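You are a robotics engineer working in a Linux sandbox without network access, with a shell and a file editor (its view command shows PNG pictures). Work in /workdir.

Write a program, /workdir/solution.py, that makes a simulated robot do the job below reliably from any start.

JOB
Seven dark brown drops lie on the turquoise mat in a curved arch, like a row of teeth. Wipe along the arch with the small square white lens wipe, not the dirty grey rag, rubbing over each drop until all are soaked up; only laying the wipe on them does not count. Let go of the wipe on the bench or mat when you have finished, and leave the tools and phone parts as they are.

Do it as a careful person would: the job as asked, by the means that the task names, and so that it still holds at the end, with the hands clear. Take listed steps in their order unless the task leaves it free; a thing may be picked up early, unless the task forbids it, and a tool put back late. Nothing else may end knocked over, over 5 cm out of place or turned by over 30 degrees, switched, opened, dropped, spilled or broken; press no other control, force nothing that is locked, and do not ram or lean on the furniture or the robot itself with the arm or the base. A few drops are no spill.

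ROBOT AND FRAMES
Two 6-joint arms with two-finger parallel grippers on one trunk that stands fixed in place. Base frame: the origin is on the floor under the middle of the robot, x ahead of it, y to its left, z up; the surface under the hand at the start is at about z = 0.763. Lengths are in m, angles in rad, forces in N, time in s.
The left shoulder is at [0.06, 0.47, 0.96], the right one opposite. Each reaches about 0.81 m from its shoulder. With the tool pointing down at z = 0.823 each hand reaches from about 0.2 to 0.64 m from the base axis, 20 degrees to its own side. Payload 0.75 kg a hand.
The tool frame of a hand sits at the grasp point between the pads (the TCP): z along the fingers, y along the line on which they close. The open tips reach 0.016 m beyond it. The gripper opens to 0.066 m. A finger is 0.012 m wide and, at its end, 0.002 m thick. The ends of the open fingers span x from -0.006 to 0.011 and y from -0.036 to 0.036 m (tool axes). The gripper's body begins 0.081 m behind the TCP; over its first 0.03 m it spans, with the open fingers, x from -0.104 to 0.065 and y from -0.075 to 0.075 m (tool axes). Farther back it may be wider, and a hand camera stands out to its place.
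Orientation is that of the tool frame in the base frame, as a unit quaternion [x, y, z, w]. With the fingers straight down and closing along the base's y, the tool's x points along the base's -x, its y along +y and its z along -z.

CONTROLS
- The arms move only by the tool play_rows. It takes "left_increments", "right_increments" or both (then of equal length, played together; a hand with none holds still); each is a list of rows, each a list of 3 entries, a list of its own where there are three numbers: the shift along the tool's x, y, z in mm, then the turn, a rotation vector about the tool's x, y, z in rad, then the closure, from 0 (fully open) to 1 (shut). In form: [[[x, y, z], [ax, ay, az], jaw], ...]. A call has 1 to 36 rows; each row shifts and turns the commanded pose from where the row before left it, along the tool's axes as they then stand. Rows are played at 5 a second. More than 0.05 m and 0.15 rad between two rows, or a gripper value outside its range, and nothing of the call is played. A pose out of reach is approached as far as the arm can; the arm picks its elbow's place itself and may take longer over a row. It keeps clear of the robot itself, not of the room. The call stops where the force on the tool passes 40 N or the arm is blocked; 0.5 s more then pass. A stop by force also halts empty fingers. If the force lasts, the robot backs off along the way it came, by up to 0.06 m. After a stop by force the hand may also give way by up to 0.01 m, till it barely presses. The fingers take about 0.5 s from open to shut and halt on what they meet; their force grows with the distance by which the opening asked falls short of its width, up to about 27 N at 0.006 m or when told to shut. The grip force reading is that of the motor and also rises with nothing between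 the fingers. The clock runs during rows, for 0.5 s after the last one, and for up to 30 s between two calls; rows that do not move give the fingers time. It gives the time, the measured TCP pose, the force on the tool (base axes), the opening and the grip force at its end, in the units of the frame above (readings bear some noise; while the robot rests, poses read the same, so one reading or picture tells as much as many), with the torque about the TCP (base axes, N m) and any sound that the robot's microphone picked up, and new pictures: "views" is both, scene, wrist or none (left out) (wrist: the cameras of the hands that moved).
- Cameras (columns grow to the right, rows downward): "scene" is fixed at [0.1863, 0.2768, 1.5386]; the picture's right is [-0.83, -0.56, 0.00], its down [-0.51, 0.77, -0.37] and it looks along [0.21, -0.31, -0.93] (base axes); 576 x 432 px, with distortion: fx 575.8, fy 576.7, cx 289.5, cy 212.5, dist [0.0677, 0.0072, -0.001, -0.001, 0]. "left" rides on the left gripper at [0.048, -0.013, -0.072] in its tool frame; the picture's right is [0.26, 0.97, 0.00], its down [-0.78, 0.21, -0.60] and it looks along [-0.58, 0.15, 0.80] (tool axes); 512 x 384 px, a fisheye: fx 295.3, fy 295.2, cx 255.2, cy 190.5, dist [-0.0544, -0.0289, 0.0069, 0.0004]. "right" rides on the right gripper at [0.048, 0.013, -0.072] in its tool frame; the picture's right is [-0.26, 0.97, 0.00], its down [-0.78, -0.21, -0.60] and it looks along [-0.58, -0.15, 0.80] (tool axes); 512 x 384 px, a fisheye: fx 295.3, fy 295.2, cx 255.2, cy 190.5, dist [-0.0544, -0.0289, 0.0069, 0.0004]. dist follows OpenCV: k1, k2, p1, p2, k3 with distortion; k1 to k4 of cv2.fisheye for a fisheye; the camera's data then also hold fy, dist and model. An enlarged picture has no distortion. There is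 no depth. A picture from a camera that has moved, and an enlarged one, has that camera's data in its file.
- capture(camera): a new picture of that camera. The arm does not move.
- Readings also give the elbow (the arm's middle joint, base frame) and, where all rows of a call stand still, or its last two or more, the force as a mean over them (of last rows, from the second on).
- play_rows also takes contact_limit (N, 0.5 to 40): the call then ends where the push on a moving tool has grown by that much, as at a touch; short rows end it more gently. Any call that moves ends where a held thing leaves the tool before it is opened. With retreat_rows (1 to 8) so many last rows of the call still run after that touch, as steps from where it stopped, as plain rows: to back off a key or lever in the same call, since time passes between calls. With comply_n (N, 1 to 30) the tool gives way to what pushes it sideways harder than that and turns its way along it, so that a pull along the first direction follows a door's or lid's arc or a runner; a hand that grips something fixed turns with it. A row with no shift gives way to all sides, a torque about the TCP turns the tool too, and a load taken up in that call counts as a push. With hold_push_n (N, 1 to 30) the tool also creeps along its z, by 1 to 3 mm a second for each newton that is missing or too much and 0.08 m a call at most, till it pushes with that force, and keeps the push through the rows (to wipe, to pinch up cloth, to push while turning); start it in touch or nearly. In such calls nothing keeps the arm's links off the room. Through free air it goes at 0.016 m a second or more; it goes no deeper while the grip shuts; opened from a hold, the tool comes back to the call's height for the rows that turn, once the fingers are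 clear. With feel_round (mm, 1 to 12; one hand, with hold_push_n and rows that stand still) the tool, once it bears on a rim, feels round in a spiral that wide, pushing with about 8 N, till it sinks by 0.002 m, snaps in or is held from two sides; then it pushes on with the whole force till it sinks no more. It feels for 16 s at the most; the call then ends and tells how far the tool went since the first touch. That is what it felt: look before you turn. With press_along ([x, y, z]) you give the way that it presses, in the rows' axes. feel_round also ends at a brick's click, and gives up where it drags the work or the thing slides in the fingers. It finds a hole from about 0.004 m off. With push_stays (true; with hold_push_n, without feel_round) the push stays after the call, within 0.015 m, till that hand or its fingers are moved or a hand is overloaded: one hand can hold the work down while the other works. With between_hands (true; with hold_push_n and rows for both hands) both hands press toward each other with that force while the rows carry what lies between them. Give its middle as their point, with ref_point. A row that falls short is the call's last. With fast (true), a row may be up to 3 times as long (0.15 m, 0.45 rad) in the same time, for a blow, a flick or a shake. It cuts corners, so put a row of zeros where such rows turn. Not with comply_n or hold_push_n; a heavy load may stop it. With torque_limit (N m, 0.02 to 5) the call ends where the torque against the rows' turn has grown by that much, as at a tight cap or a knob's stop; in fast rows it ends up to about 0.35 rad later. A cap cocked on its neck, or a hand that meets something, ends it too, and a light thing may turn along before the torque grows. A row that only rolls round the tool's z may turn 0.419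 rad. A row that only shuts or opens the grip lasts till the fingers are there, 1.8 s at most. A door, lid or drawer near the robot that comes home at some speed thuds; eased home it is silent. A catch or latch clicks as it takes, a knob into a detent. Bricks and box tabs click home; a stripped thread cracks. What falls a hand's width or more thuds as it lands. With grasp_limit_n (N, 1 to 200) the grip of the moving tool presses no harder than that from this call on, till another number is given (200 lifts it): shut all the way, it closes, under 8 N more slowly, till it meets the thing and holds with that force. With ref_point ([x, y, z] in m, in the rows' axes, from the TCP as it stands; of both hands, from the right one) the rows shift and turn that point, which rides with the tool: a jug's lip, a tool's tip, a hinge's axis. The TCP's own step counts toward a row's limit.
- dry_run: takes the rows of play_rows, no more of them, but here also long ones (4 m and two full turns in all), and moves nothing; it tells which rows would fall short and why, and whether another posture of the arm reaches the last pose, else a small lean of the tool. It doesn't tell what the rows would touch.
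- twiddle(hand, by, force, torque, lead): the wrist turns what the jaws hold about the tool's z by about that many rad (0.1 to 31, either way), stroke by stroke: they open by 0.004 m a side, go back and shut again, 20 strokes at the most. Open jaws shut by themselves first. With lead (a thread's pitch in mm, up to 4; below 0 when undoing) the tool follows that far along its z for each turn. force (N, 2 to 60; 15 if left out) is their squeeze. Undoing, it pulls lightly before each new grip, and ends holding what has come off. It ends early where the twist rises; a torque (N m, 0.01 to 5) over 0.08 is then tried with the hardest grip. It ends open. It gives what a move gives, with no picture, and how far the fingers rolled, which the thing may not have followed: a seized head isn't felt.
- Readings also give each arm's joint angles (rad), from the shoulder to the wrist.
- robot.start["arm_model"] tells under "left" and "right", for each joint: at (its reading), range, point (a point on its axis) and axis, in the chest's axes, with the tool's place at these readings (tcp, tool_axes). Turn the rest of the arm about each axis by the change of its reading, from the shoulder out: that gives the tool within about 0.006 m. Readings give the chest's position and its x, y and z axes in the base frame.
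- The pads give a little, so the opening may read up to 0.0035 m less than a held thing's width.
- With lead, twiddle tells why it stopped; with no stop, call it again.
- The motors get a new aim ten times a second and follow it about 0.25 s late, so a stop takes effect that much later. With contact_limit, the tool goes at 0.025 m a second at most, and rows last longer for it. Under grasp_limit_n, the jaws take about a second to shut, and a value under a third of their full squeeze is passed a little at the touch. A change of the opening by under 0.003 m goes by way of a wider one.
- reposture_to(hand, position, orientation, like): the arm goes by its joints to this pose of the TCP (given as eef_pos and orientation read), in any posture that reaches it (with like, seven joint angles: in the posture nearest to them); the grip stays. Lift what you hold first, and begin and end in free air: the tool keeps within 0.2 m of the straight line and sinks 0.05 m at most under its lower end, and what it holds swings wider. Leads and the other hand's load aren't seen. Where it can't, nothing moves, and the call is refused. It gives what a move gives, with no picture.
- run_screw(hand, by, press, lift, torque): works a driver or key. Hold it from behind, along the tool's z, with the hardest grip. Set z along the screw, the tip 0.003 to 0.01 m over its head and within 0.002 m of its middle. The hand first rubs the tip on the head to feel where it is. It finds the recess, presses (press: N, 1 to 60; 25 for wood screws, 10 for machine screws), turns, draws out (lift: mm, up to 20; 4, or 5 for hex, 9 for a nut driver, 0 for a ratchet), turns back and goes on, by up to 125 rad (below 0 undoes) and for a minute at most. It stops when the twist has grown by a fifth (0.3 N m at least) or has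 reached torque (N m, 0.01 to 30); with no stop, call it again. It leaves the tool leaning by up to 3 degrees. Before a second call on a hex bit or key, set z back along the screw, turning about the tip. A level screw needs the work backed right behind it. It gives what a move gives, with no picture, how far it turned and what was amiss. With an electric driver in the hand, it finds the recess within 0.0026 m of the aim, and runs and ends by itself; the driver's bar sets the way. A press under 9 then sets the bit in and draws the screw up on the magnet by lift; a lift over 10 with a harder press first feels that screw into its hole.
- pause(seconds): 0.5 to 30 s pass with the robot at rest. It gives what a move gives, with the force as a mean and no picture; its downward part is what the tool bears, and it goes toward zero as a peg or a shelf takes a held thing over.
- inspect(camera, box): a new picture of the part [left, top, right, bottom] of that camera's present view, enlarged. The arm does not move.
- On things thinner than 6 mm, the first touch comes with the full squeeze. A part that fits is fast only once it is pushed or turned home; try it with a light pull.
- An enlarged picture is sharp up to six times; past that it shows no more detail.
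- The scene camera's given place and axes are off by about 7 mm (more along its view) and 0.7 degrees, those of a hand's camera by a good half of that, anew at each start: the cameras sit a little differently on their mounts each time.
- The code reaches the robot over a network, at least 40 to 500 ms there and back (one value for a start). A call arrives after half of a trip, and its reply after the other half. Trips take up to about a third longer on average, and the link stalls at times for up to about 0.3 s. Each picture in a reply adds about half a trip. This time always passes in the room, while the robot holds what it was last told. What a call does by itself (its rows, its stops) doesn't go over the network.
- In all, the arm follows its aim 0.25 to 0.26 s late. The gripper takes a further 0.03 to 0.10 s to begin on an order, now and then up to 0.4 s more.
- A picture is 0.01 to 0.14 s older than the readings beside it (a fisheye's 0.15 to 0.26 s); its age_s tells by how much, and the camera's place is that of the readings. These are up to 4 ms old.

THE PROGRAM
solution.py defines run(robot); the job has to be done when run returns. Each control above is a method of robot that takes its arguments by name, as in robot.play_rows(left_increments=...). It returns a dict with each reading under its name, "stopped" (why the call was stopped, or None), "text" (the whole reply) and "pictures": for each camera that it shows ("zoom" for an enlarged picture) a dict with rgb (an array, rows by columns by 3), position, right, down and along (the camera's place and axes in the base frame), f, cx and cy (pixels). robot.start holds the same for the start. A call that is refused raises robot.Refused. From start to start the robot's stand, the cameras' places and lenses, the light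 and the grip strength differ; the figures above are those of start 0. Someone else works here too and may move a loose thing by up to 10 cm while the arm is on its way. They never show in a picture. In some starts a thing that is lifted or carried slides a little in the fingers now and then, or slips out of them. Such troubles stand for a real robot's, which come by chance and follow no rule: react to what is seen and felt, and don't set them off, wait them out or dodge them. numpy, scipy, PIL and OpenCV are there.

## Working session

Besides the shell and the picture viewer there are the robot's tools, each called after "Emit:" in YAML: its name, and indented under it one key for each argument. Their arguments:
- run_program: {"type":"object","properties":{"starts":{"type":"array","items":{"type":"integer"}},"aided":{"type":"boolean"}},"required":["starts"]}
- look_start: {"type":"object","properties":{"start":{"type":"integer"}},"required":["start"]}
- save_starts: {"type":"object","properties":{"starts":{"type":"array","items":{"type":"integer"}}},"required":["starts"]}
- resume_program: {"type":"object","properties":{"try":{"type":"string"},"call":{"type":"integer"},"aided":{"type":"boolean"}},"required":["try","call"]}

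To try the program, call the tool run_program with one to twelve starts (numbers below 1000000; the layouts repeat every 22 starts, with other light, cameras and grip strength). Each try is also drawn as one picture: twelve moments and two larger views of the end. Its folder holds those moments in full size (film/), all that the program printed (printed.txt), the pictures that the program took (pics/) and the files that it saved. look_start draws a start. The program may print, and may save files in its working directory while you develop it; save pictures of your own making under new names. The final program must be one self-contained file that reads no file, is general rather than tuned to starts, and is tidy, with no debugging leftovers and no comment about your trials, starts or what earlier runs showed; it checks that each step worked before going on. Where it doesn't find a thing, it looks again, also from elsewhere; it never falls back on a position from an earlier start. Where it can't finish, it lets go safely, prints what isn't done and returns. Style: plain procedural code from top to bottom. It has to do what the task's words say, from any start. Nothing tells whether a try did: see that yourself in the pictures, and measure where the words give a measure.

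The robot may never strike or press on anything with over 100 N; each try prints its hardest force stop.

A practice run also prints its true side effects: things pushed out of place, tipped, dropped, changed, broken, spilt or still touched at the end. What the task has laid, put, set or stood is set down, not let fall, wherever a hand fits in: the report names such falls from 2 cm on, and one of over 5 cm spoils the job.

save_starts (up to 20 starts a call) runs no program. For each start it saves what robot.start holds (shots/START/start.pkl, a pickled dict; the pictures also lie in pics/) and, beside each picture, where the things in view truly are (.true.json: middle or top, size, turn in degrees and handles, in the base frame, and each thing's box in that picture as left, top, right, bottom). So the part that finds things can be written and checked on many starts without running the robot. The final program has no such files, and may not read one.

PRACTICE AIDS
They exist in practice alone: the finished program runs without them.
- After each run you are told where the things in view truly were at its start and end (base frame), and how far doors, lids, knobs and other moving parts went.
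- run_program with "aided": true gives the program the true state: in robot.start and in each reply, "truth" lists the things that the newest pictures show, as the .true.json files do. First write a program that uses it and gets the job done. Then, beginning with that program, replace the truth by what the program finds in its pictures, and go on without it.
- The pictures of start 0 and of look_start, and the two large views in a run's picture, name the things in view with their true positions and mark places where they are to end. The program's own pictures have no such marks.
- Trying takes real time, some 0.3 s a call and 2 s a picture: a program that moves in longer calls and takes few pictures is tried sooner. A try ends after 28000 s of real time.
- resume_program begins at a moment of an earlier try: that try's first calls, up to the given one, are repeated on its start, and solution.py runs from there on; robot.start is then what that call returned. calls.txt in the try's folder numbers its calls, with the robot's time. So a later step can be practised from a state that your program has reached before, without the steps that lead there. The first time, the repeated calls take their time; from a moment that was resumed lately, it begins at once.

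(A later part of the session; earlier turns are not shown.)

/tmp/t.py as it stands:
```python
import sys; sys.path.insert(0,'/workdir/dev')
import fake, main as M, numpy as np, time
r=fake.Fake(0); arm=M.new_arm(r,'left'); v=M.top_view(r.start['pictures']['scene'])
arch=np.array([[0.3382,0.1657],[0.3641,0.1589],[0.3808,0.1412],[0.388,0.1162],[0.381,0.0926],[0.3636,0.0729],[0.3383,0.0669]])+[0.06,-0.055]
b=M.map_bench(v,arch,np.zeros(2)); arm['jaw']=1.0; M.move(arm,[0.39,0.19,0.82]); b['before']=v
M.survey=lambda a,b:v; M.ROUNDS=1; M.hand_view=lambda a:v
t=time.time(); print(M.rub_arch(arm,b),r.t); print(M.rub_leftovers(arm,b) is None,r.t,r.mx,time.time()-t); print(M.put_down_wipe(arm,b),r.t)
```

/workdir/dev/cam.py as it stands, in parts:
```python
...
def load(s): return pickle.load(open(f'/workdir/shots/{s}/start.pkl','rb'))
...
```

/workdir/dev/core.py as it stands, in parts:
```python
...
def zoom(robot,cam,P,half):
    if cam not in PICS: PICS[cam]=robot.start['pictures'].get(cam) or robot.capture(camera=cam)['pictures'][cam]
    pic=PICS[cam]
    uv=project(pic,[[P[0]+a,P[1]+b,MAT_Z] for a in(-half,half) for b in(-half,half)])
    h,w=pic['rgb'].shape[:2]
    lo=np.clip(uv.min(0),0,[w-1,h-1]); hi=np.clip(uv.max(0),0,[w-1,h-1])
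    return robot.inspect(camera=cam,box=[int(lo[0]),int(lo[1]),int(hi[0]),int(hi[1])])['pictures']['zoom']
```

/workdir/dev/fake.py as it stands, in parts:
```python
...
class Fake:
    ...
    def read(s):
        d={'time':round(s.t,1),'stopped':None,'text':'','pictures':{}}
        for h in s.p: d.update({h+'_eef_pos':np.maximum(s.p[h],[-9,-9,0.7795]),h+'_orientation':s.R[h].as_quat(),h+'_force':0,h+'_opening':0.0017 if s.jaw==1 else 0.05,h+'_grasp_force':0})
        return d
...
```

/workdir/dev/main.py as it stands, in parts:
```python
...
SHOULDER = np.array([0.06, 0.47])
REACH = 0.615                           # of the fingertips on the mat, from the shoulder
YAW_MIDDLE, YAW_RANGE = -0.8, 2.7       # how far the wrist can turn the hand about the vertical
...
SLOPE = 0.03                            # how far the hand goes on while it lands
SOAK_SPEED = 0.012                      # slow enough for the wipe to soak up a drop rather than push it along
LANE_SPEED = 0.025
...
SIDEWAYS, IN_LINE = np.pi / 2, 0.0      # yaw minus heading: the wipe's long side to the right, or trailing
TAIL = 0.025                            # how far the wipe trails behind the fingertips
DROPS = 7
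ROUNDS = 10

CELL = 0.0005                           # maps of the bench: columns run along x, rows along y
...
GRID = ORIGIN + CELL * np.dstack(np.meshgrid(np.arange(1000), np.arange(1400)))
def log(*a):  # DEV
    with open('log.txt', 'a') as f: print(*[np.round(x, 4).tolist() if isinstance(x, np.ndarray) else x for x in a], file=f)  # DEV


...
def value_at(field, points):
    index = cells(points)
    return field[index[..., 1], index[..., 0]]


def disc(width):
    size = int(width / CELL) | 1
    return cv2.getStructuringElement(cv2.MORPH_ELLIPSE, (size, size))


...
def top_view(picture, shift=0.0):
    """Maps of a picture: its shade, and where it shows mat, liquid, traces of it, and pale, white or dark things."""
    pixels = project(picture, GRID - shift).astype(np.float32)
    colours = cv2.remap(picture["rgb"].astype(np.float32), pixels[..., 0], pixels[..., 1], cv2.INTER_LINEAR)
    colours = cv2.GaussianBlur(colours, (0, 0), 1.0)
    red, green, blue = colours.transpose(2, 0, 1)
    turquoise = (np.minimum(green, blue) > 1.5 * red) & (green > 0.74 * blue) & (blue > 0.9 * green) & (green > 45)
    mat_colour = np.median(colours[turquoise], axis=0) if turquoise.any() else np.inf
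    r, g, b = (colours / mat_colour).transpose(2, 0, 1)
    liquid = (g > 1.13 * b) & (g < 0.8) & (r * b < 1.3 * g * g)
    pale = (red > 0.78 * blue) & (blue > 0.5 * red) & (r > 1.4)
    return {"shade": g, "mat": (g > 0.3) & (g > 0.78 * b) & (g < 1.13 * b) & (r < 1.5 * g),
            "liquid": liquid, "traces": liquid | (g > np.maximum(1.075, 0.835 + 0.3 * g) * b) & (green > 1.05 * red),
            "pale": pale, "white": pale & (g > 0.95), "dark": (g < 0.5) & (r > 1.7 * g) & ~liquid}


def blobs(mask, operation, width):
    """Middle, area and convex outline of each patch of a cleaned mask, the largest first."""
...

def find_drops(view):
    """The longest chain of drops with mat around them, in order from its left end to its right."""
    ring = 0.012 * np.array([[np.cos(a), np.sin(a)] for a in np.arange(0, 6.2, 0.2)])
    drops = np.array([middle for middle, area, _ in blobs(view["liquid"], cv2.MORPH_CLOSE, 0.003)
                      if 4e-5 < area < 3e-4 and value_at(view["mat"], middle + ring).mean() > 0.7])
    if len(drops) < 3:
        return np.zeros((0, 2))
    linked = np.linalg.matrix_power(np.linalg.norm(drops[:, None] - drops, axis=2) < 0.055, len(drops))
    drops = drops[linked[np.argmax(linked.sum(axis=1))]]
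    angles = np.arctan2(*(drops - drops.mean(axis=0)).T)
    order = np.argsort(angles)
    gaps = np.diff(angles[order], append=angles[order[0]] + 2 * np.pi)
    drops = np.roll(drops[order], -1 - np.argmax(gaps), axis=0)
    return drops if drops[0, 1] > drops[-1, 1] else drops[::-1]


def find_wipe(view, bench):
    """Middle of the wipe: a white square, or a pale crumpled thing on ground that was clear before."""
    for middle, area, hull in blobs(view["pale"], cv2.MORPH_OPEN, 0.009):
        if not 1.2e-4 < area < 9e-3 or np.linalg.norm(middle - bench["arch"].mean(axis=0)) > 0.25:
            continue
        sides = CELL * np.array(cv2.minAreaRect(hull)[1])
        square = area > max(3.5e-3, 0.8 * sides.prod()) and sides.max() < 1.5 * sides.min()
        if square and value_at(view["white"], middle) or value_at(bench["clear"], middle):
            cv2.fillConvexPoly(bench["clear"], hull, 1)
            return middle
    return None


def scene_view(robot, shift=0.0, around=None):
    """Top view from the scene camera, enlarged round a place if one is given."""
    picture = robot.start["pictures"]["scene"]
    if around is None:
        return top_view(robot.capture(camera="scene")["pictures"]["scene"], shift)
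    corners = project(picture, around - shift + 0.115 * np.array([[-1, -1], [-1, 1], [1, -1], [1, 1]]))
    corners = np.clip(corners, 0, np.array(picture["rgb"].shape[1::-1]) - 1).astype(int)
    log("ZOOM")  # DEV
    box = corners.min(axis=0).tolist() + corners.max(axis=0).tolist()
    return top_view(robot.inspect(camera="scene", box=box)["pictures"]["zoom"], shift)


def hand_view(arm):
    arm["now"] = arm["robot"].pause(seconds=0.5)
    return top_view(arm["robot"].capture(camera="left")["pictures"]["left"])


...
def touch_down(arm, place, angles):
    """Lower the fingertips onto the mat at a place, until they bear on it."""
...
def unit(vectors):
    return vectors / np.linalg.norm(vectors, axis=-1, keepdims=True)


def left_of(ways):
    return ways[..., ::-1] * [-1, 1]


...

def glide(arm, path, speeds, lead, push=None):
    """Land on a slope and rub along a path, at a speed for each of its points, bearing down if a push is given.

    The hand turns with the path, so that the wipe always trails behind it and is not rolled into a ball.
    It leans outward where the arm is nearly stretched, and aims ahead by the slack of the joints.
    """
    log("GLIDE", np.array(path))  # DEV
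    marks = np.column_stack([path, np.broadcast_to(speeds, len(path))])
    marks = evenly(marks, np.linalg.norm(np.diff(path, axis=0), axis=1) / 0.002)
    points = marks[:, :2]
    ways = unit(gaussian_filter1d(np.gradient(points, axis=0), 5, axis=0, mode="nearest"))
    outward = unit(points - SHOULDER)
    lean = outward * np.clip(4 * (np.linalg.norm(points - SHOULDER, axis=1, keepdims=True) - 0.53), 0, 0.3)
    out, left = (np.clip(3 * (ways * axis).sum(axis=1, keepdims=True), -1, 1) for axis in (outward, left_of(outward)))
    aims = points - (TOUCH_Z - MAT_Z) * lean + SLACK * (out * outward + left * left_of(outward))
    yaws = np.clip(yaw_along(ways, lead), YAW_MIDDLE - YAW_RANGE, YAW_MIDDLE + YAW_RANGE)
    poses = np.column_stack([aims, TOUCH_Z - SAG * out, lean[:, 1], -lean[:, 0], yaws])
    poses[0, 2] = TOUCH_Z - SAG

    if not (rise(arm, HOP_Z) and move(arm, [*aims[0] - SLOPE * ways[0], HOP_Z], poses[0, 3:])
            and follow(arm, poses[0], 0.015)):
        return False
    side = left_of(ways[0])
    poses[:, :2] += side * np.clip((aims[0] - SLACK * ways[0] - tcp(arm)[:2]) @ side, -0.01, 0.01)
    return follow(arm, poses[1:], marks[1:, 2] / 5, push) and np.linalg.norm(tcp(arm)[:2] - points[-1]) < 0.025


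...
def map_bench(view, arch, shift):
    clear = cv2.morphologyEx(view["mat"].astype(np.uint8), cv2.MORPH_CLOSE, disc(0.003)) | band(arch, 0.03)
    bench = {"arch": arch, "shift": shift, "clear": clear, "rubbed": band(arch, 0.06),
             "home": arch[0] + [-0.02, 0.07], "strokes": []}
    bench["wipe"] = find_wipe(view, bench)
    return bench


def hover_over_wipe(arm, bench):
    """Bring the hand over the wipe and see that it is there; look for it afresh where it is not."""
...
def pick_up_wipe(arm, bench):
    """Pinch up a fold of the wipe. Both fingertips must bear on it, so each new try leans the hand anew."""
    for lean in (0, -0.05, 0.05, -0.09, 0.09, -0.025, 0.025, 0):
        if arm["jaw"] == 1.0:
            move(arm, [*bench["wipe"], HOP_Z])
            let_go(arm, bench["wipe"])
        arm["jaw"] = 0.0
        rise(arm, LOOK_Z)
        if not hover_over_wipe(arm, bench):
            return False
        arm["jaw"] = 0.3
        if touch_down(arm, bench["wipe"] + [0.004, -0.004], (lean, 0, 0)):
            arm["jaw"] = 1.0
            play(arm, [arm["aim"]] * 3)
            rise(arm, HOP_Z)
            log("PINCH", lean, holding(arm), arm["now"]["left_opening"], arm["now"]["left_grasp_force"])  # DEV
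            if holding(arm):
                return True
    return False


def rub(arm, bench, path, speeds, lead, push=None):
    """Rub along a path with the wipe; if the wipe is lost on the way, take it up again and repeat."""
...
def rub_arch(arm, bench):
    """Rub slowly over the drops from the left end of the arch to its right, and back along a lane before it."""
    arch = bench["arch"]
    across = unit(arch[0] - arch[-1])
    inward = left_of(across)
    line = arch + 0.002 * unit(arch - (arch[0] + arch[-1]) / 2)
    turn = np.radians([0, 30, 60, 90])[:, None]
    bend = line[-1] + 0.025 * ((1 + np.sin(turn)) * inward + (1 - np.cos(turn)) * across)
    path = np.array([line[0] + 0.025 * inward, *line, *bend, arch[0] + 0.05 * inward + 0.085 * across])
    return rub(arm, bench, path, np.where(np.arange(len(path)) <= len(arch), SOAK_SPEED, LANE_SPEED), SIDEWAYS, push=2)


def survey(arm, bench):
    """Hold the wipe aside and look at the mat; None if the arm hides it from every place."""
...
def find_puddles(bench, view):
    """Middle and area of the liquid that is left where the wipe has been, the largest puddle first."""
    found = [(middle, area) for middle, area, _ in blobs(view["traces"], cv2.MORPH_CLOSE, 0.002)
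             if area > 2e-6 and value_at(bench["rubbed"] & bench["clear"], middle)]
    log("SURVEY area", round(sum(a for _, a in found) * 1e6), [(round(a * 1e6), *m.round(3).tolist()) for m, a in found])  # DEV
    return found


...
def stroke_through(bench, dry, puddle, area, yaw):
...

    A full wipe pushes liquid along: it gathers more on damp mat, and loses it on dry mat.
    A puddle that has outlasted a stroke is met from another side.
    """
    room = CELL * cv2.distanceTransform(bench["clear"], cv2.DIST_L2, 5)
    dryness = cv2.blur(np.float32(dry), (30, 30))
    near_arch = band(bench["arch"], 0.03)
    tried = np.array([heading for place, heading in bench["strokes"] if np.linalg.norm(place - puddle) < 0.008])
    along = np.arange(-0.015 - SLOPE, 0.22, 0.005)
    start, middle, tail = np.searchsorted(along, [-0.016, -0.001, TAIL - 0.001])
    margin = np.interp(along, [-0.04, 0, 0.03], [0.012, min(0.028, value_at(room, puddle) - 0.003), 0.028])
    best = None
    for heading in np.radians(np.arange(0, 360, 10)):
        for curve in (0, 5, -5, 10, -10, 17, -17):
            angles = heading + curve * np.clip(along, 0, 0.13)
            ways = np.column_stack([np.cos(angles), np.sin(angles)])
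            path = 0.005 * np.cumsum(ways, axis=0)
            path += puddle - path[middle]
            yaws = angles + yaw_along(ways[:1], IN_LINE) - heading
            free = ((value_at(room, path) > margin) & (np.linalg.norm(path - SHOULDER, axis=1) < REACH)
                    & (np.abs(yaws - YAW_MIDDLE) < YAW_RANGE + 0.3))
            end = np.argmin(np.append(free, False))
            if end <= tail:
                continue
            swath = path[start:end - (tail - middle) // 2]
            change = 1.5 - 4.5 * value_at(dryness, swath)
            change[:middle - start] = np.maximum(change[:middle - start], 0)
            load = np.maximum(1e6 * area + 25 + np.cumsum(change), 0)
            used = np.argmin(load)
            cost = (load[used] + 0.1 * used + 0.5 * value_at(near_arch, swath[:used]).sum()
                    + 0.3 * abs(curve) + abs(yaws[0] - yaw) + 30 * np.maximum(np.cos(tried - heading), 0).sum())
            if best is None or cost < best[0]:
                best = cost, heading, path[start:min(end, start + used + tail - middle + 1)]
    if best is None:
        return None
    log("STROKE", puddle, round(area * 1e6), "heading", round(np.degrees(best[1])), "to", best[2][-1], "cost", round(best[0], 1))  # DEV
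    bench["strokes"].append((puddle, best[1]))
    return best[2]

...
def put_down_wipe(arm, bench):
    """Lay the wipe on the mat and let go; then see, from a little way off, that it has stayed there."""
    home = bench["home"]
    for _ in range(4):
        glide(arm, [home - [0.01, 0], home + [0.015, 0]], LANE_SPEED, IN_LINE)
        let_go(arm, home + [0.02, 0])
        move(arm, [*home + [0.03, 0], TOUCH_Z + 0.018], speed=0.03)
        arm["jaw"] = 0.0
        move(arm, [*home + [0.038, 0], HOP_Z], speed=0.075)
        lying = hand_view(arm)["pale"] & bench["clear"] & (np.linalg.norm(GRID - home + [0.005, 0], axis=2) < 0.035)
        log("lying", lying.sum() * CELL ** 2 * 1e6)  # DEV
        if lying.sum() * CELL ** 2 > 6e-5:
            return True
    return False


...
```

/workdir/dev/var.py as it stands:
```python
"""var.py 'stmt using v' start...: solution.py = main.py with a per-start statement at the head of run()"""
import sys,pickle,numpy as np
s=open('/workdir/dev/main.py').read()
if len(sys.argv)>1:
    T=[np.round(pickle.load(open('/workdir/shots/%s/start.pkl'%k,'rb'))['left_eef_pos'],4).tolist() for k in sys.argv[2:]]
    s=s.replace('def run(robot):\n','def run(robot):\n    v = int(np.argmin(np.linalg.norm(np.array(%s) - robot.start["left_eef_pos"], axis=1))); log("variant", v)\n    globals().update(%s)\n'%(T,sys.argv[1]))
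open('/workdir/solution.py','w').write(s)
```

```bash
cd /workdir; cp dev/main.py dev/main_v6.py; python - <<'E'
p='dev/main.py'; s=open(p).read()
def rep(a,b):
    global s
    assert s.count(a)==1,(s.count(a),a); s=s.replace(a,b)
def between(a,b,new):
    global s
    i=s.index(a); j=s.index(b,i); s=s[:i]+new+s[j:]
rep('REACH = 0.615','REACH = 0.6  ')
rep('ROUNDS = 10','ROUNDS = 4\nRIGHT_TO_LEFT = True  # DEV')
rep('''TAIL = 0.025 ''','''TILT = 0.3                              # the hand leans back over the trailing wipe to keep it on the mat
TAIL = 0.025 ''')
rep('''and pale, white or dark things."""''','''and things of other colours."""''')
rep('''            "pale": pale, "white": pale & (g > 0.95), "dark": (g < 0.5) & (r > 1.7 * g) & ~liquid}''',
'''            "pale": pale, "white": pale & (g > 0.95), "tan": pale & (red > 1.06 * blue) & (green > 0.75 * red),
            "dark": (g < 0.5) & (r > 1.7 * g) & ~liquid}''')
between('def find_drops','    if len(drops) < 3','''def mat_around(view, middle, radius):
    """Share of a circle that lies on bare mat."""
    angles = np.arange(0, 6.2, 0.2)
    return value_at(view["mat"], middle + radius * np.column_stack([np.cos(angles), np.sin(angles)])).mean()


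def find_drops(view):
    """The longest chain of drops with mat around them, in order from its left end to its right."""
    drops = np.array([middle for middle, area, _ in blobs(view["liquid"], cv2.MORPH_CLOSE, 0.003)
                      if 4e-5 < area < 3e-4 and mat_around(view, middle, 0.012) > 0.7])
''')
between('def find_wipe','def scene_view','''def find_wipe(view, bench):
    """Middle of the wipe, or None; notes the yaw at which to pinch it.

    Dry, it is a white square, or a large pale thing on ground that was clear. Wet, it is a small tan wad.
    """
    for middle, area, hull in blobs(view["pale"], cv2.MORPH_OPEN, 0.009):
        if not 1.5e-3 < area < 9e-3 or np.linalg.norm(middle - bench["arch"].mean(axis=0)) > 0.24:
            continue
        sides = CELL * np.array(cv2.minAreaRect(hull)[1])
        square = area > max(3.5e-3, 0.8 * sides.prod()) and sides.max() < 1.5 * sides.min()
        if square and value_at(view["white"], middle) or value_at(bench["clear"], middle):
            cv2.fillConvexPoly(bench["clear"], hull, 1)
            bench["pinch yaw"] = 0.0
            return middle
    for middle, area, hull in blobs(view["tan"], cv2.MORPH_CLOSE, 0.006):
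        if area > 3e-5 and value_at(bench["clear"], middle) and mat_around(view, middle, 0.03) > 0.5:
            long_side = max(np.diff(cv2.boxPoints(cv2.minAreaRect(hull)), axis=0), key=np.linalg.norm)
            bench["pinch yaw"] = (np.arctan2(long_side[1], long_side[0]) + np.pi / 2) % np.pi - np.pi / 2
            return middle
    return None


''')
rep('''    bench["wipe"] = find_wipe(view, bench)
    return bench
''','''    bench["wipe"] = find_wipe(view, bench)
    patches = cv2.connectedComponents(cv2.morphologyEx(clear, cv2.MORPH_OPEN, disc(0.025)))[1]
    bench["clear"] = np.uint8(patches == value_at(patches, arch[len(arch) // 2]))
    return bench
''')
rep('''        arm["jaw"] = 0.3
        if touch_down(arm, bench["wipe"] + [0.004, -0.004], (lean, 0, 0)):''','''        arm["jaw"], yaw = 0.3, bench["pinch yaw"]
        if touch_down(arm, bench["wipe"] + [0.004, -0.004], (lean * np.cos(yaw), lean * np.sin(yaw), yaw)):''')
rep('''def glide(arm, path, speeds, lead, push=None):''','''def lean_along(points, ways, tilt):
    """How far the fingers point ahead by a tilt, and outward where the arm would else be stretched."""
    outward = unit(points - SHOULDER)
    needed = np.minimum(4 * (np.linalg.norm(points - SHOULDER, axis=1) - 0.53), 0.3)
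    return tilt * ways + outward * np.maximum(needed - tilt * (ways * outward).sum(axis=1), 0)[:, None]


def glide(arm, path, speeds, lead, push=None):''')
rep('''    It leans outward where the arm is nearly stretched, and aims ahead by the slack of the joints.''','''    It aims ahead by the slack of the joints.''')
rep('''    lean = outward * np.clip(4 * (np.linalg.norm(points - SHOULDER, axis=1, keepdims=True) - 0.53), 0, 0.3)
''','''    lean = lean_along(points, ways, TILT if lead == IN_LINE else 0.0)
''')
rep('''    arch = bench["arch"]
    across = unit(arch[0] - arch[-1])
    inward = left_of(across)
    line = arch + 0.002 * unit(arch - (arch[0] + arch[-1]) / 2)
    turn = np.radians([0, 30, 60, 90])[:, None]
''','''    arch = bench["arch"]
    across = unit(arch[0] - arch[-1])
    inward = left_of(across)
    line = arch + 0.002 * unit(arch - (arch[0] + arch[-1]) / 2)
    turn = np.radians([0, 30, 60, 90])[:, None]
    if RIGHT_TO_LEFT:
        bend = line[0] + 0.01 * inward + 0.02 * (np.sin(turn) * inward + (1 - np.cos(turn)) * across)
        path = np.array([line[-1] + 0.025 * inward, *line[::-1], *bend, arch[0] + 0.03 * inward + 0.085 * across])
        speeds = np.where(np.arange(len(path)) <= len(arch), SOAK_SPEED, LANE_SPEED)
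        return rub(arm, bench, path, speeds, -SIDEWAYS, push=2)
''')
rep('''             if area > 2e-6 and value_at(bench["rubbed"] & bench["clear"], middle)]''',
'''             if 2e-6 < area < 1e-3 and value_at(bench["rubbed"] & bench["clear"], middle)
             and not value_at(cv2.dilate(np.uint8(view["dark"] | view["tan"]), disc(0.006)), middle)]''')
between('    along = np.arange(-0.015','    best = None','''    along = np.arange(-0.015 - SLOPE - TAIL, 0.22, 0.005)
    start, middle, tail = np.searchsorted(along, [-0.016, -0.001, TAIL - 0.001])
    margin = np.interp(along, [-0.07, -0.05, 0, 0.03], [0.005, 0.018, min(0.028, value_at(room, puddle) - 0.003), 0.028])
''')
rep('''            free = ((value_at(room, path) > margin) & (np.linalg.norm(path - SHOULDER, axis=1) < REACH)
''','''            free = ((value_at(room, path) > margin)
                    & ((np.linalg.norm(path - SHOULDER, axis=1) < REACH) | (along < -0.015 - SLOPE))
''')
rep('''            used = np.argmin(load)
            cost = (load[used] + 0.1 * used''','''            used = np.argmin(load)
            tilt = (lean_along(path, ways, TILT) * ways)[start:start + used + 4].sum(axis=1)
            cost = (load[used] + 0.1 * used + 150 * max(0.7 * TILT - tilt.min(), 0)''')
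rep('''        lying = hand_view(arm)["pale"] & bench["clear"] & (np.linalg.norm(GRID - home + [0.005, 0], axis=2) < 0.035)
        log("lying", lying.sum() * CELL ** 2 * 1e6)  # DEV
        if lying.sum() * CELL ** 2 > 6e-5:
            return True
''','''        lying = find_wipe(hand_view(arm), bench)
        log("lying", lying, home)  # DEV
        if lying is not None and np.linalg.norm(lying - home + [0.005, 0]) < 0.035:
            return True
''')
open(p,'w').write(s)
E
cat > /tmp/chk.py <<'E'
import sys,glob,json,re,ast,numpy as np,cv2,os,time
sys.path.insert(0,'/workdir/dev'); os.chdir('/tmp')
import main as M
from PIL import Image
def lp(f):
    j=json.load(open(f[:-4]+'.json')); p={k:(np.array(v) if isinstance(v,list) else v) for k,v in j.items()}
    p['rgb']=np.array(Image.open(f).convert('RGB')); return p
T=[]
for d in sorted(glob.glob('/workdir/runs/03[89]_*')):
    L=open(d+'/log.txt').read().splitlines()
    shift=np.array(ast.literal_eval(re.search(r'shift (\[.*?\])',[l for l in L if l.startswith('seen')][0]).group(1)))
    arch=np.array(ast.literal_eval([l for l in L if l.startswith('arch [')][0][5:]))+shift
    b=M.map_bench(M.top_view(lp(d+'/pics/003_scene.png'),shift),arch,shift); T.append(b['clear'][200:1100:3,100:800:3]*255)
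    key=lambda f:int(f.split('/')[-1].split('_')[0])
    lf=sorted(glob.glob(d+'/pics/*left.png'),key=key); sf=sorted(glob.glob(d+'/pics/*scene.png'),key=key); zf=sorted(glob.glob(d+'/pics/*zoom.png'),key=key)
    out=[]
    for f,sh in [(lf[2],0),(lf[-1],0),(sf[-1],shift)]+([(lf[-3],0),(lf[-2],0)] if d.endswith('9_start13') else []):
        w=M.find_wipe(M.top_view(lp(f),sh),b); out.append(None if w is None else (*w.round(3).tolist(),round(float(b['pinch yaw']),1)))
    b['rubbed'][:]=1; b['rubbed'][:,600:]=0
    print(d[-11:],out,[round(1e6*sum(a for _,a in M.find_puddles(b,M.top_view(lp(f),shift)))) for f in zf[2:]])
Image.fromarray(np.hstack(T)).save('/tmp/a.png')
E
python /tmp/chk.py; python /tmp/t.py
```

```text
/038_start1 [(0.34, 0.24, 0.0), (0.321, 0.234, -0.2), (0.321, 0.239, -0.3)] [488, 197, 131, 103, 10, 0]
038_start10 [(0.351, 0.244, 0.0), (0.346, 0.239, 0.1), (0.346, 0.237, 0.1)] [388, 269, 168, 218, 220, 210]
038_start13 [(0.34, 0.237, 0.0), (0.333, 0.222, -0.2), (0.322, 0.228, -0.2)] [361, 291, 245, 201, 212, 230]
/038_start4 [(0.346, 0.254, 0.0), (0.353, 0.243, -0.4), (0.358, 0.244, -0.7)] [335, 280, 245, 176, 194, 157]
039_start10 [(0.35, 0.245, 0.0), (0.345, 0.235, 0.4), (0.348, 0.233, 0.8)] [692, 639, 324, 334, 246, 252, 271, 326, 323, 316, 356]
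039_start13 [(0.339, 0.237, 0.0), (0.413, 0.249, -0.8), (0.321, 0.025, 0.2), (0.429, 0.123, -1.6), (0.327, 0.025, 0.3)] [216, 213]
/039_start2 [(0.386, 0.233, 0.0), (0.367, 0.215, -0.4), (0.368, 0.216, -0.5)] [270, 70, 50, 50, 64, 49, 81, 74, 92, 92, 87]
/039_start3 [(0.388, 0.187, 0.0), (0.379, 0.174, -0.8), (0.379, 0.174, 0.0)] [381, 375, 249, 291, 180, 264, 254, 203, 248, 231, 247]
True 32.8
False 79.19999999999999 0.13446830682838626 0.29952478408813477
True 95.00000000000001
```

View /tmp/a.png

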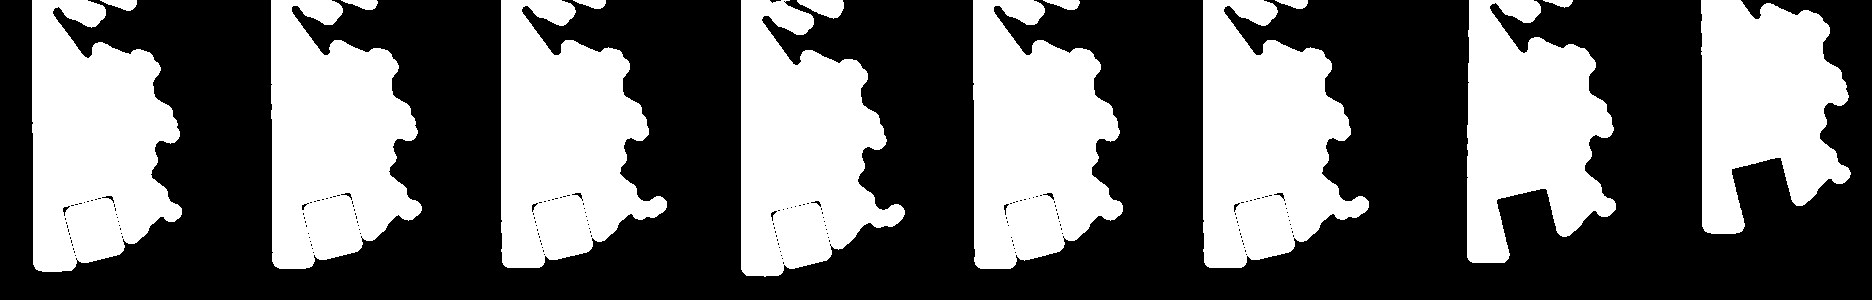

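```bash
cd /workdir; python - <<'E'
p='dev/main.py'; s=open(p).read()
def rep(a,b):
    global s
    assert s.count(a)==1,(s.count(a),a); s=s.replace(a,b)
rep('''            cv2.fillConvexPoly(bench["clear"], hull, 1)
''','''            bench["clear"] |= cv2.dilate(cv2.fillConvexPoly(np.zeros_like(bench["clear"]), hull, 1), disc(0.01))
''')
rep('''        if area > 3e-5 and value_at(bench["clear"], middle) and mat_around(view, middle, 0.03) > 0.5:''',
'''        if area > 3e-5 and value_at(cv2.erode(bench["clear"], disc(0.024)), middle):''')
rep('''    found = [(middle, area) for middle, area, _ in blobs(view["traces"], cv2.MORPH_CLOSE, 0.002)
             if 2e-6 < area < 1e-3 and value_at(bench["rubbed"] & bench["clear"], middle)
             and not value_at(cv2.dilate(np.uint8(view["dark"] | view["tan"]), disc(0.006)), middle)]''',
'''    hand = cv2.morphologyEx(np.uint8(view["dark"] | view["tan"]), cv2.MORPH_OPEN, disc(0.003))
    ground = bench["rubbed"] & bench["clear"] & ~cv2.dilate(hand, disc(0.01))
    found = [(middle, area) for middle, area, _ in blobs(view["traces"] & ground, cv2.MORPH_CLOSE, 0.002)
             if area > 2e-6]''')
open(p,'w').write(s)
E
python /tmp/chk.py; python dev/var.py 'RIGHT_TO_LEFT=[1,1,1,0][v], TILT=[0.3,0.3,0.5,0.3][v]' 2 10 3 13
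```

```text
/038_start1 [(0.34, 0.24, 0.0), (0.321, 0.234, -0.2), (0.321, 0.239, -0.3)] [574, 283, 216, 208, 96, 86]
038_start10 [(0.351, 0.244, 0.0), (0.346, 0.239, 0.1), (0.346, 0.237, 0.1)] [486, 370, 268, 317, 321, 313]
038_start13 [(0.34, 0.237, 0.0), (0.333, 0.222, -0.2), (0.322, 0.228, -0.2)] [500, 405, 373, 315, 330, 363]
/038_start4 [(0.346, 0.254, 0.0), (0.353, 0.243, -0.4), (0.358, 0.244, -0.7)] [376, 321, 290, 218, 239, 204]
039_start10 [(0.35, 0.245, 0.0), (0.345, 0.235, 0.4), (0.348, 0.233, 0.8)] [792, 761, 444, 453, 354, 350, 380, 429, 425, 425, 466]
039_start13 [(0.339, 0.237, 0.0), None, (0.321, 0.025, 0.2), (0.325, 0.029, 0.3), (0.327, 0.025, 0.3)] [331, 327]
/039_start2 [(0.386, 0.233, 0.0), (0.367, 0.215, -0.4), (0.368, 0.216, -0.5)] [270, 79, 83, 84, 102, 89, 212, 130, 133, 133, 168]
/039_start3 [(0.388, 0.187, 0.0), (0.379, 0.174, -0.8), (0.379, 0.174, 0.0)] [381, 375, 320, 291, 180, 264, 295, 224, 248, 246, 247]
```

View /tmp/a.png

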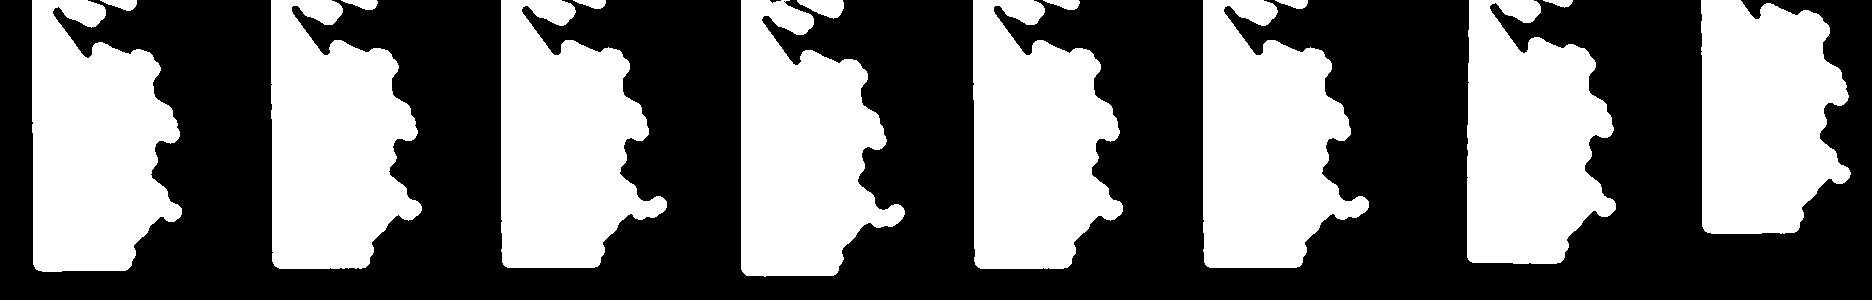

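```bash
cd /workdir; sed -i 's/ground = bench\["rubbed"\] \& bench\["clear"\] \& ~cv2.dilate(hand, disc(0.01))/ground = bench["rubbed"] \& cv2.erode(bench["clear"] \& ~hand, disc(0.012))/' dev/main.py; python /tmp/chk.py | cut -d']' -f2-; python dev/var.py 'RIGHT_TO_LEFT=[1,1,1,0][v], TILT=[0.3,0.3,0.5,0.3][v]' 2 10 3 13; grep -n 'ground =' solution.py
```

```text
 [488, 197, 131, 103, 10, 0]
 [465, 345, 251, 296, 296, 290]
 [361, 291, 245, 201, 212, 230]
 [335, 280, 245, 176, 194, 157]
 [769, 735, 417, 424, 330, 327, 350, 404, 401, 397, 440]
 [216, 213]
 [270, 70, 50, 50, 64, 54, 100, 89, 100, 100, 105]
 [381, 375, 320, 291, 180, 264, 291, 220, 248, 242, 247]
448:    ground = bench["rubbed"] & cv2.erode(bench["clear"] & ~hand, disc(0.012))
```

```bash
cd /workdir; cat >> /tmp/chk.py <<'E'
    if d[-7:] in('start10','_start2','_start3'): print([(round(a*1e6),*m.round(3).tolist()) for m,a in M.find_puddles(b,M.top_view(lp(zf[-2]),shift))])
E
sed -i "s/^Image.fromarray.*//" /tmp/chk.py; python /tmp/chk.py | grep '^\[('
```

```text
[(110, 0.361, 0.112), (109, 0.404, 0.115), (76, 0.386, 0.249)]
[(176, 0.401, 0.042), (82, 0.367, 0.027), (81, 0.388, 0.245), (20, 0.404, 0.11), (17, 0.384, 0.063), (11, 0.312, -0.0), (5, 0.317, 0.074), (4, 0.327, 0.004)]
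[(72, 0.443, 0.105), (17, 0.366, 0.011), (8, 0.439, 0.268), (3, 0.436, 0.131)]
[(57, 0.441, -0.005), (51, 0.437, 0.083), (27, 0.336, -0.032), (27, 0.424, 0.008), (23, 0.335, 0.109), (19, 0.378, 0.007), (14, 0.365, -0.039), (10, 0.368, 0.203), (8, 0.359, 0.019), (4, 0.358, 0.115)]
```

```bash
cd /workdir; sed -i 's/"dark": (g < 0.5) \& (r > 1.7 \* g) \& ~liquid}/"dark": (g < 0.85) \& (r > 1.6 * g) \& ~liquid}/; s/np.uint8(view\["dark"\] | view\["tan"\])/np.uint8(view["dark"] | view["tan"])/' dev/main.py; python /tmp/chk.py | cut -d']' -f2- | grep .;  python /tmp/chk.py | grep '^\[('
```

```text
 [488, 197, 131, 103, 10, 0]
 [388, 269, 168, 218, 220, 210]
 [361, 291, 245, 201, 212, 230]
 [335, 280, 245, 176, 194, 157]
 [692, 639, 324, 337, 246, 252, 271, 326, 323, 316, 356]
 [216, 213]
 [270, 70, 50, 50, 64, 49, 81, 74, 92, 92, 87]
 [381, 375, 320, 291, 180, 264, 254, 214, 248, 242, 247]
[(110, 0.361, 0.112), (109, 0.404, 0.115)]
[(176, 0.401, 0.042), (82, 0.367, 0.027), (20, 0.404, 0.11), (17, 0.384, 0.063), (11, 0.312, -0.0), (5, 0.317, 0.074), (4, 0.327, 0.004)]
[(72, 0.443, 0.105), (17, 0.366, 0.011), (3, 0.436, 0.131)]
[(57, 0.441, -0.005), (51, 0.437, 0.083), (27, 0.336, -0.032), (27, 0.424, 0.008), (23, 0.335, 0.109), (19, 0.378, 0.007), (14, 0.365, -0.039), (10, 0.368, 0.203), (8, 0.359, 0.019), (4, 0.358, 0.115)]
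```

```bash
cd /workdir; python dev/var.py 'RIGHT_TO_LEFT=[1,1,1,0][v], TILT=[0.3,0.3,0.5,0.3][v]' 2 10 3 13; python /tmp/t.py
```

```text
True 32.8
False 78.99999999999999 0.13446830682838626 0.2539074420928955
True 94.80000000000001
```

Emit:
run_program:
  starts: [2,10,3,13]

```text
start 2: the program ran to its end; ended at 301 s after 116 calls; force stops 1, the hardest at 66 N; side effects: none; picture: runs/040_start2/film.png
truly, at the start (base frame, m): lens wipe middle [0.39, 0.24, 0.764], its own corners [[0.365, 0.292, 0.767], [0.343, 0.206, 0.763], [0.415, 0.189, 0.764], [0.436, 0.274, 0.766]], 100% lying open; steel spatula middle [0.358, -0.054, 0.765], turned 54.0 degrees; new screen middle [0.443, 0.38, 0.769], turned -178.0 degrees; spray pump middle [0.635, 0.427, 0.924], slid to -0.0 (shut 0.0, open 0.006); open phone frame middle [0.435, 0.378, 0.765], turned 179.0 degrees; black tweezers arm middle [0.396, -0.049, 0.767], turned to 3.0 degrees (shut 3.0, open 0.0); backlight panel middle [0.427, 0.375, 0.761], turned -177.0 degrees; film tab middle [0.397, 0.336, 0.76], turned -90.0 degrees; black tweezers middle [0.403, -0.045, 0.764], turned 29.0 degrees; glue crumb middle [0.347, -0.119, 0.764], turned -90.0 degrees; glue syringe plunger middle [0.417, -0.058, 0.766], slid to 0.0 (shut 0.0, open 0.019); charging port flex middle [0.484, 0.266, 0.766], turned -118.0 degrees; contact strip middle [0.344, 0.427, 0.76], turned -90.0 degrees; contact strip middle [0.338, 0.429, 0.76], turned -90.0 degrees; glue syringe middle [0.449, -0.039, 0.766], turned -150.0 degrees; tape wad middle [0.341, 0.442, 0.761], turned -90.0 degrees
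truly, at the end (base frame, m): lens wipe middle [0.366, 0.256, 0.764], its own corners [[0.356, 0.258, 0.763], [0.358, 0.255, 0.765], [0.362, 0.256, 0.763], [0.36, 0.255, 0.763]], 4% lying open; laminator lid middle [0.436, 0.602, 0.861], turned to -0.0 degrees (shut 0.0, open 100.0); contact strip middle [0.344, 0.427, 0.76], turned -90.0 degrees; tape wad middle [0.341, 0.442, 0.761], turned -90.0 degrees; contact strip middle [0.338, 0.429, 0.76], turned -90.0 degrees; new screen middle [0.443, 0.38, 0.769], turned -178.0 degrees; open phone frame middle [0.435, 0.378, 0.765], turned 179.0 degrees; backlight panel middle [0.427, 0.375, 0.761], turned -177.0 degrees; film tab middle [0.397, 0.336, 0.76], turned -90.0 degrees; vacuum laminator middle [0.435, 0.602, 0.806], turned -90.0 degrees; side key middle [0.447, 0.287, 0.766], turned -90.0 degrees; spray pump middle [0.635, 0.427, 0.924], slid to -0.0 (shut 0.0, open 0.006); foil scrap middle [0.532, 0.439, 0.76], turned -90.0 degrees; nine key middle [0.551, 0.411, 0.774], slid to -0.0 (shut 0.0, open 0.001); six key middle [0.551, 0.404, 0.774], slid to -0.0 (shut 0.0, open 0.001); three key middle [0.55, 0.397, 0.774], slid to -0.0 (shut 0.0, open 0.001)
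truly, parts that move: spray pump slides from 0 (shut) to 6 (open) mm: -0 at the start, -0 to -0 on the way, -0 at the end; black tweezers arm turns from 3 (shut) to 0 (open) degrees: 3 at the start, 3 to 3 on the way, 3 at the end; glue syringe plunger slides from 0 (shut) to 19 (open) mm: 0 at the start, 0 to 0 on the way, 0 at the end; laminator lid turns from 0 (shut) to 100 (open) degrees: -0 at the start, -0 to -0 on the way, -0 at the end; six key slides from 0 (shut) to 1 (open) mm: -0 at the start, -0 to -0 on the way, -0 at the end; nine key slides from 0 (shut) to 1 (open) mm: -0 at the start, -0 to -0 on the way, -0 at the end; three key slides from 0 (shut) to 1 (open) mm: -0 at the start, -0 to -0 on the way, -0 at the end; hash key slides from 0 (shut) to 1 (open) mm: -0 at the start, -0 to -0 on the way, -0 at the end
Not done: 7 droplet(s), 169 mm2 in all, are left on the mat.

start 10: the program ran to its end; ended at 308 s after 133 calls; force stops 2, the hardest at 50 N; side effects: none; picture: runs/040_start10/film.png
truly, at the start (base frame, m): lens wipe middle [0.34, 0.24, 0.764], its own corners [[0.315, 0.292, 0.767], [0.293, 0.206, 0.763], [0.365, 0.189, 0.764], [0.386, 0.274, 0.766]], 100% lying open; laminator lid middle [0.386, 0.602, 0.861], turned to -0.0 degrees (shut 0.0, open 100.0); steel spatula middle [0.308, -0.054, 0.765], turned 54.0 degrees; black tweezers arm middle [0.346, -0.049, 0.767], turned to 3.0 degrees (shut 3.0, open 0.0); black tweezers middle [0.353, -0.045, 0.764], turned 29.0 degrees; glue syringe plunger middle [0.367, -0.058, 0.766], slid to 0.0 (shut 0.0, open 0.019); glue syringe middle [0.399, -0.039, 0.766], turned -150.0 degrees; vacuum laminator middle [0.385, 0.602, 0.806], turned -90.0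 degrees; laminator power switch middle [0.247, 0.575, 0.809], turned to -12.0 degrees (shut -12.0, open 12.0); tape wad middle [0.291, 0.442, 0.761], turned -90.0 degrees; new screen middle [0.393, 0.38, 0.769], turned -178.0 degrees; glue crumb middle [0.297, -0.119, 0.764], turned -90.0 degrees; steel spudger middle [0.392, -0.08, 0.766], turned 23.0 degrees; open phone frame middle [0.385, 0.378, 0.765], turned 179.0 degrees; tape scrap middle [0.44, -0.014, 0.763], turned -90.0 degrees; backlight panel middle [0.377, 0.375, 0.761], turned -177.0 degrees
truly, at the end (base frame, m): lens wipe middle [0.336, 0.227, 0.765], its own corners [[0.324, 0.231, 0.763], [0.334, 0.234, 0.763], [0.332, 0.226, 0.764], [0.331, 0.225, 0.763]], 7% lying open; laminator lid middle [0.386, 0.602, 0.861], turned to -0.0 degrees (shut 0.0, open 100.0); new screen middle [0.393, 0.38, 0.769], turned -178.0 degrees; open phone frame middle [0.385, 0.378, 0.765], turned 179.0 degrees; backlight panel middle [0.377, 0.375, 0.761], turned -177.0 degrees; contact strip middle [0.294, 0.427, 0.76], turned -90.0 degrees; tape wad middle [0.291, 0.442, 0.761], turned -90.0 degrees; contact strip middle [0.288, 0.429, 0.76], turned -90.0 degrees; film tab middle [0.347, 0.336, 0.76], turned -90.0 degrees; vacuum laminator middle [0.385, 0.602, 0.806], turned -90.0 degrees; side key middle [0.397, 0.287, 0.766], turned -90.0 degrees; plastic spacer middle [0.487, 0.449, 0.761], turned -90.0 degrees; keypad phone middle [0.511, 0.374, 0.767], turned -94.0 degrees; frame clip middle [0.441, 0.277, 0.765], turned -90.0 degrees; charging port flex middle [0.434, 0.266, 0.766], turned -118.0 degrees; alcohol spray bottle middle [0.585, 0.427, 0.835], turned -90.0 degrees
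truly, parts that move: laminator lid turns from 0 (shut) to 100 (open) degrees: -0 at the start, -0 to -0 on the way, -0 at the end; black tweezers arm turns from 3 (shut) to 0 (open) degrees: 3 at the start, 3 to 3 on the way, 3 at the end; glue syringe plunger slides from 0 (shut) to 19 (open) mm: 0 at the start, 0 to 0 on the way, 0 at the end; laminator power switch turns from -12 (shut) to 12 (open) degrees: -12 at the start, -12 to -12 on the way, -12 at the end; spray pump slides from 0 (shut) to 6 (open) mm: -0 at the start, -0 to -0 on the way, -0 at the end; flux syringe plunger slides from 0 (shut) to 19 (open) mm: 0 at the start, 0 to 0 on the way, 0 at the end; steel tweezers arm turns from 3 (shut) to 0 (open) degrees: 3 at the start, 3 to 3 on the way, 3 at the end
Not done: 3 droplet(s), 43 mm2 in all, are left on the mat.

start 3: the program ran to its end; ended at 294 s after 122 calls; force stops 0; side effects: none; picture: runs/040_start3/film.png
truly, at the start (base frame, m): lens wipe middle [0.39, 0.19, 0.764], its own corners [[0.365, 0.242, 0.767], [0.343, 0.156, 0.763], [0.415, 0.139, 0.764], [0.436, 0.224, 0.766]], 100% lying open; steel spatula middle [0.358, -0.104, 0.765], turned 54.0 degrees; black tweezers arm middle [0.396, -0.099, 0.767], turned to 3.0 degrees (shut 3.0, open 0.0); black tweezers middle [0.403, -0.095, 0.764], turned 29.0 degrees; glue crumb middle [0.347, -0.169, 0.764], turned -90.0 degrees; glue syringe plunger middle [0.417, -0.108, 0.766], slid to 0.0 (shut 0.0, open 0.019); glue syringe middle [0.449, -0.089, 0.766], turned -150.0 degrees; flux syringe plunger middle [0.387, -0.19, 0.766], slid to 0.0 (shut 0.0, open 0.019); data plug middle [0.341, -0.231, 0.768], turned 165.0 degrees; flux syringe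 middle [0.424, -0.179, 0.766], turned -164.0 degrees; steel spudger middle [0.442, -0.13, 0.766], turned 23.0 degrees; steel tweezers arm middle [0.413, -0.208, 0.767], turned to 3.0 degrees (shut 3.0, open 0.0); steel tweezers middle [0.419, -0.206, 0.764], turned 16.0 degrees; film tab middle [0.397, 0.286, 0.76], turned -90.0 degrees; tape scrap middle [0.49, -0.064, 0.763], turned -90.0 degrees; abrasive pad middle [0.358, -0.263, 0.767], turned -91.0 degrees
truly, at the end (base frame, m): lens wipe middle [0.378, 0.15, 0.764], its own corners [[0.365, 0.154, 0.763], [0.374, 0.146, 0.767], [0.396, 0.15, 0.766], [0.363, 0.15, 0.763]], 7% lying open; laminator lid middle [0.436, 0.552, 0.861], turned to -0.0 degrees (shut 0.0, open 100.0); tape wad middle [0.341, 0.392, 0.761], turned -90.0 degrees; vacuum laminator middle [0.435, 0.552, 0.806], turned -90.0 degrees; contact strip middle [0.344, 0.377, 0.76], turned -90.0 degrees; contact strip middle [0.338, 0.379, 0.76], turned -90.0 degrees; new screen middle [0.443, 0.33, 0.769], turned -178.0 degrees; open phone frame middle [0.435, 0.328, 0.765], turned 179.0 degrees; backlight panel middle [0.426, 0.325, 0.761], turned -177.0 degrees; film tab middle [0.397, 0.286, 0.76], turned -90.0 degrees; spray pump middle [0.635, 0.377, 0.924], slid to -0.0 (shut 0.0, open 0.006); foil scrap middle [0.532, 0.389, 0.76], turned -90.0 degrees; plastic spacer middle [0.537, 0.399, 0.761], turned -90.0 degrees; side key middle [0.447, 0.237, 0.766], turned -90.0 degrees; keypad phone middle [0.561, 0.324, 0.767], turned -94.0 degrees; data plug middle [0.341, -0.231, 0.768], turned 165.0 degrees
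truly, parts that move: black tweezers arm turns from 3 (shut) to 0 (open) degrees: 3 at the start, 3 to 3 on the way, 3 at the end; glue syringe plunger slides from 0 (shut) to 19 (open) mm: 0 at the start, 0 to 0 on the way, 0 at the end; flux syringe plunger slides from 0 (shut) to 19 (open) mm: 0 at the start, 0 to 0 on the way, 0 at the end; steel tweezers arm turns from 3 (shut) to 0 (open) degrees: 3 at the start, 3 to 3 on the way, 3 at the end; laminator power switch turns from -12 (shut) to 12 (open) degrees: -12 at the start, -12 to -12 on the way, -12 at the end; laminator lid turns from 0 (shut) to 100 (open) degrees: -0 at the start, -0 to -0 on the way, -0 at the end; spray pump slides from 0 (shut) to 6 (open) mm: -0 at the start, -0 to -0 on the way, -0 at the end; laminator start button slides from 0 (shut) to 2 (open) mm: -0 at the start, -0 to -0 on the way, -0 at the end
Not done: 7 droplet(s), 289 mm2 in all, are left on the mat.

start 13: the program ran to its end; ended at 290 s after 113 calls; force stops 1, the hardest at 40 N; side effects: none; picture: runs/040_start13/film.png
truly, at the start (base frame, m): lens wipe middle [0.34, 0.24, 0.764], its own corners [[0.315, 0.292, 0.767], [0.293, 0.206, 0.763], [0.365, 0.189, 0.764], [0.386, 0.274, 0.766]], 100% lying open; laminator lid middle [0.386, 0.602, 0.861], turned to -0.0 degrees (shut 0.0, open 100.0); black tweezers arm middle [0.346, -0.049, 0.767], turned to 3.0 degrees (shut 3.0, open 0.0); glue syringe plunger middle [0.367, -0.058, 0.766], slid to 0.0 (shut 0.0, open 0.019); glue syringe middle [0.399, -0.039, 0.766], turned -150.0 degrees; black tweezers middle [0.353, -0.045, 0.764], turned 29.0 degrees; steel spatula middle [0.308, -0.054, 0.765], turned 54.0 degrees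; steel spudger middle [0.392, -0.08, 0.766], turned 23.0 degrees; tape scrap middle [0.44, -0.014, 0.763], turned -90.0 degrees; crumpled tape middle [0.469, 0.019, 0.773], turned -91.0 degrees; polariser film middle [0.478, -0.028, 0.769], turned -90.0 degrees; flux syringe middle [0.374, -0.129, 0.766], turned -164.0 degrees; vacuum laminator middle [0.385, 0.602, 0.806], turned -90.0 degrees; glue crumb middle [0.297, -0.119, 0.764], turned -90.0 degrees; laminator power switch middle [0.247, 0.575, 0.809], turned to -12.0 degrees (shut -12.0, open 12.0); flux syringe plunger middle [0.337, -0.14, 0.766], slid to 0.0 (shut 0.0, open 0.019)
truly, at the end (base frame, m): lens wipe middle [0.334, 0.224, 0.764], its own corners [[0.322, 0.228, 0.764], [0.33, 0.229, 0.765], [0.34, 0.211, 0.763], [0.321, 0.228, 0.765]], 8% lying open; laminator lid middle [0.386, 0.602, 0.861], turned to -0.0 degrees (shut 0.0, open 100.0); new screen middle [0.393, 0.38, 0.769], turned -178.0 degrees; spray pump middle [0.585, 0.427, 0.924], slid to -0.0 (shut 0.0, open 0.006); open phone frame middle [0.385, 0.378, 0.765], turned 179.0 degrees; backlight panel middle [0.377, 0.375, 0.761], turned -177.0 degrees; contact strip middle [0.294, 0.427, 0.76], turned -90.0 degrees; tape wad middle [0.291, 0.442, 0.761], turned -90.0 degrees; contact strip middle [0.288, 0.429, 0.76], turned -90.0 degrees; film tab middle [0.347, 0.336, 0.76], turned -90.0 degrees; vacuum laminator middle [0.385, 0.602, 0.806], turned -90.0 degrees; nine key middle [0.501, 0.411, 0.774], slid to -0.0 (shut 0.0, open 0.001); six key middle [0.501, 0.404, 0.774], slid to -0.0 (shut 0.0, open 0.001); hash key middle [0.502, 0.417, 0.774], slid to -0.0 (shut 0.0, open 0.001); three key middle [0.5, 0.397, 0.774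], slid to -0.0 (shut 0.0, open 0.001); foil scrap middle [0.482, 0.439, 0.76], turned -90.0 degrees
truly, parts that move: laminator lid turns from 0 (shut) to 100 (open) degrees: -0 at the start, -0 to -0 on the way, -0 at the end; black tweezers arm turns from 3 (shut) to 0 (open) degrees: 3 at the start, 3 to 3 on the way, 3 at the end; glue syringe plunger slides from 0 (shut) to 19 (open) mm: 0 at the start, 0 to 0 on the way, 0 at the end; laminator power switch turns from -12 (shut) to 12 (open) degrees: -12 at the start, -12 to -12 on the way, -12 at the end; flux syringe plunger slides from 0 (shut) to 19 (open) mm: 0 at the start, 0 to 0 on the way, 0 at the end; spray pump slides from 0 (shut) to 6 (open) mm: -0 at the start, -0 to -0 on the way, -0 at the end; laminator start button slides from 0 (shut) to 2 (open) mm: -0 at the start, -0 to -0 on the way, -0 at the end; nine key slides from 0 (shut) to 1 (open) mm: -0 at the start, -0 to -0 on the way, -0 at the end
Not done: 5 droplet(s), 60 mm2 in all, are left on the mat.
```

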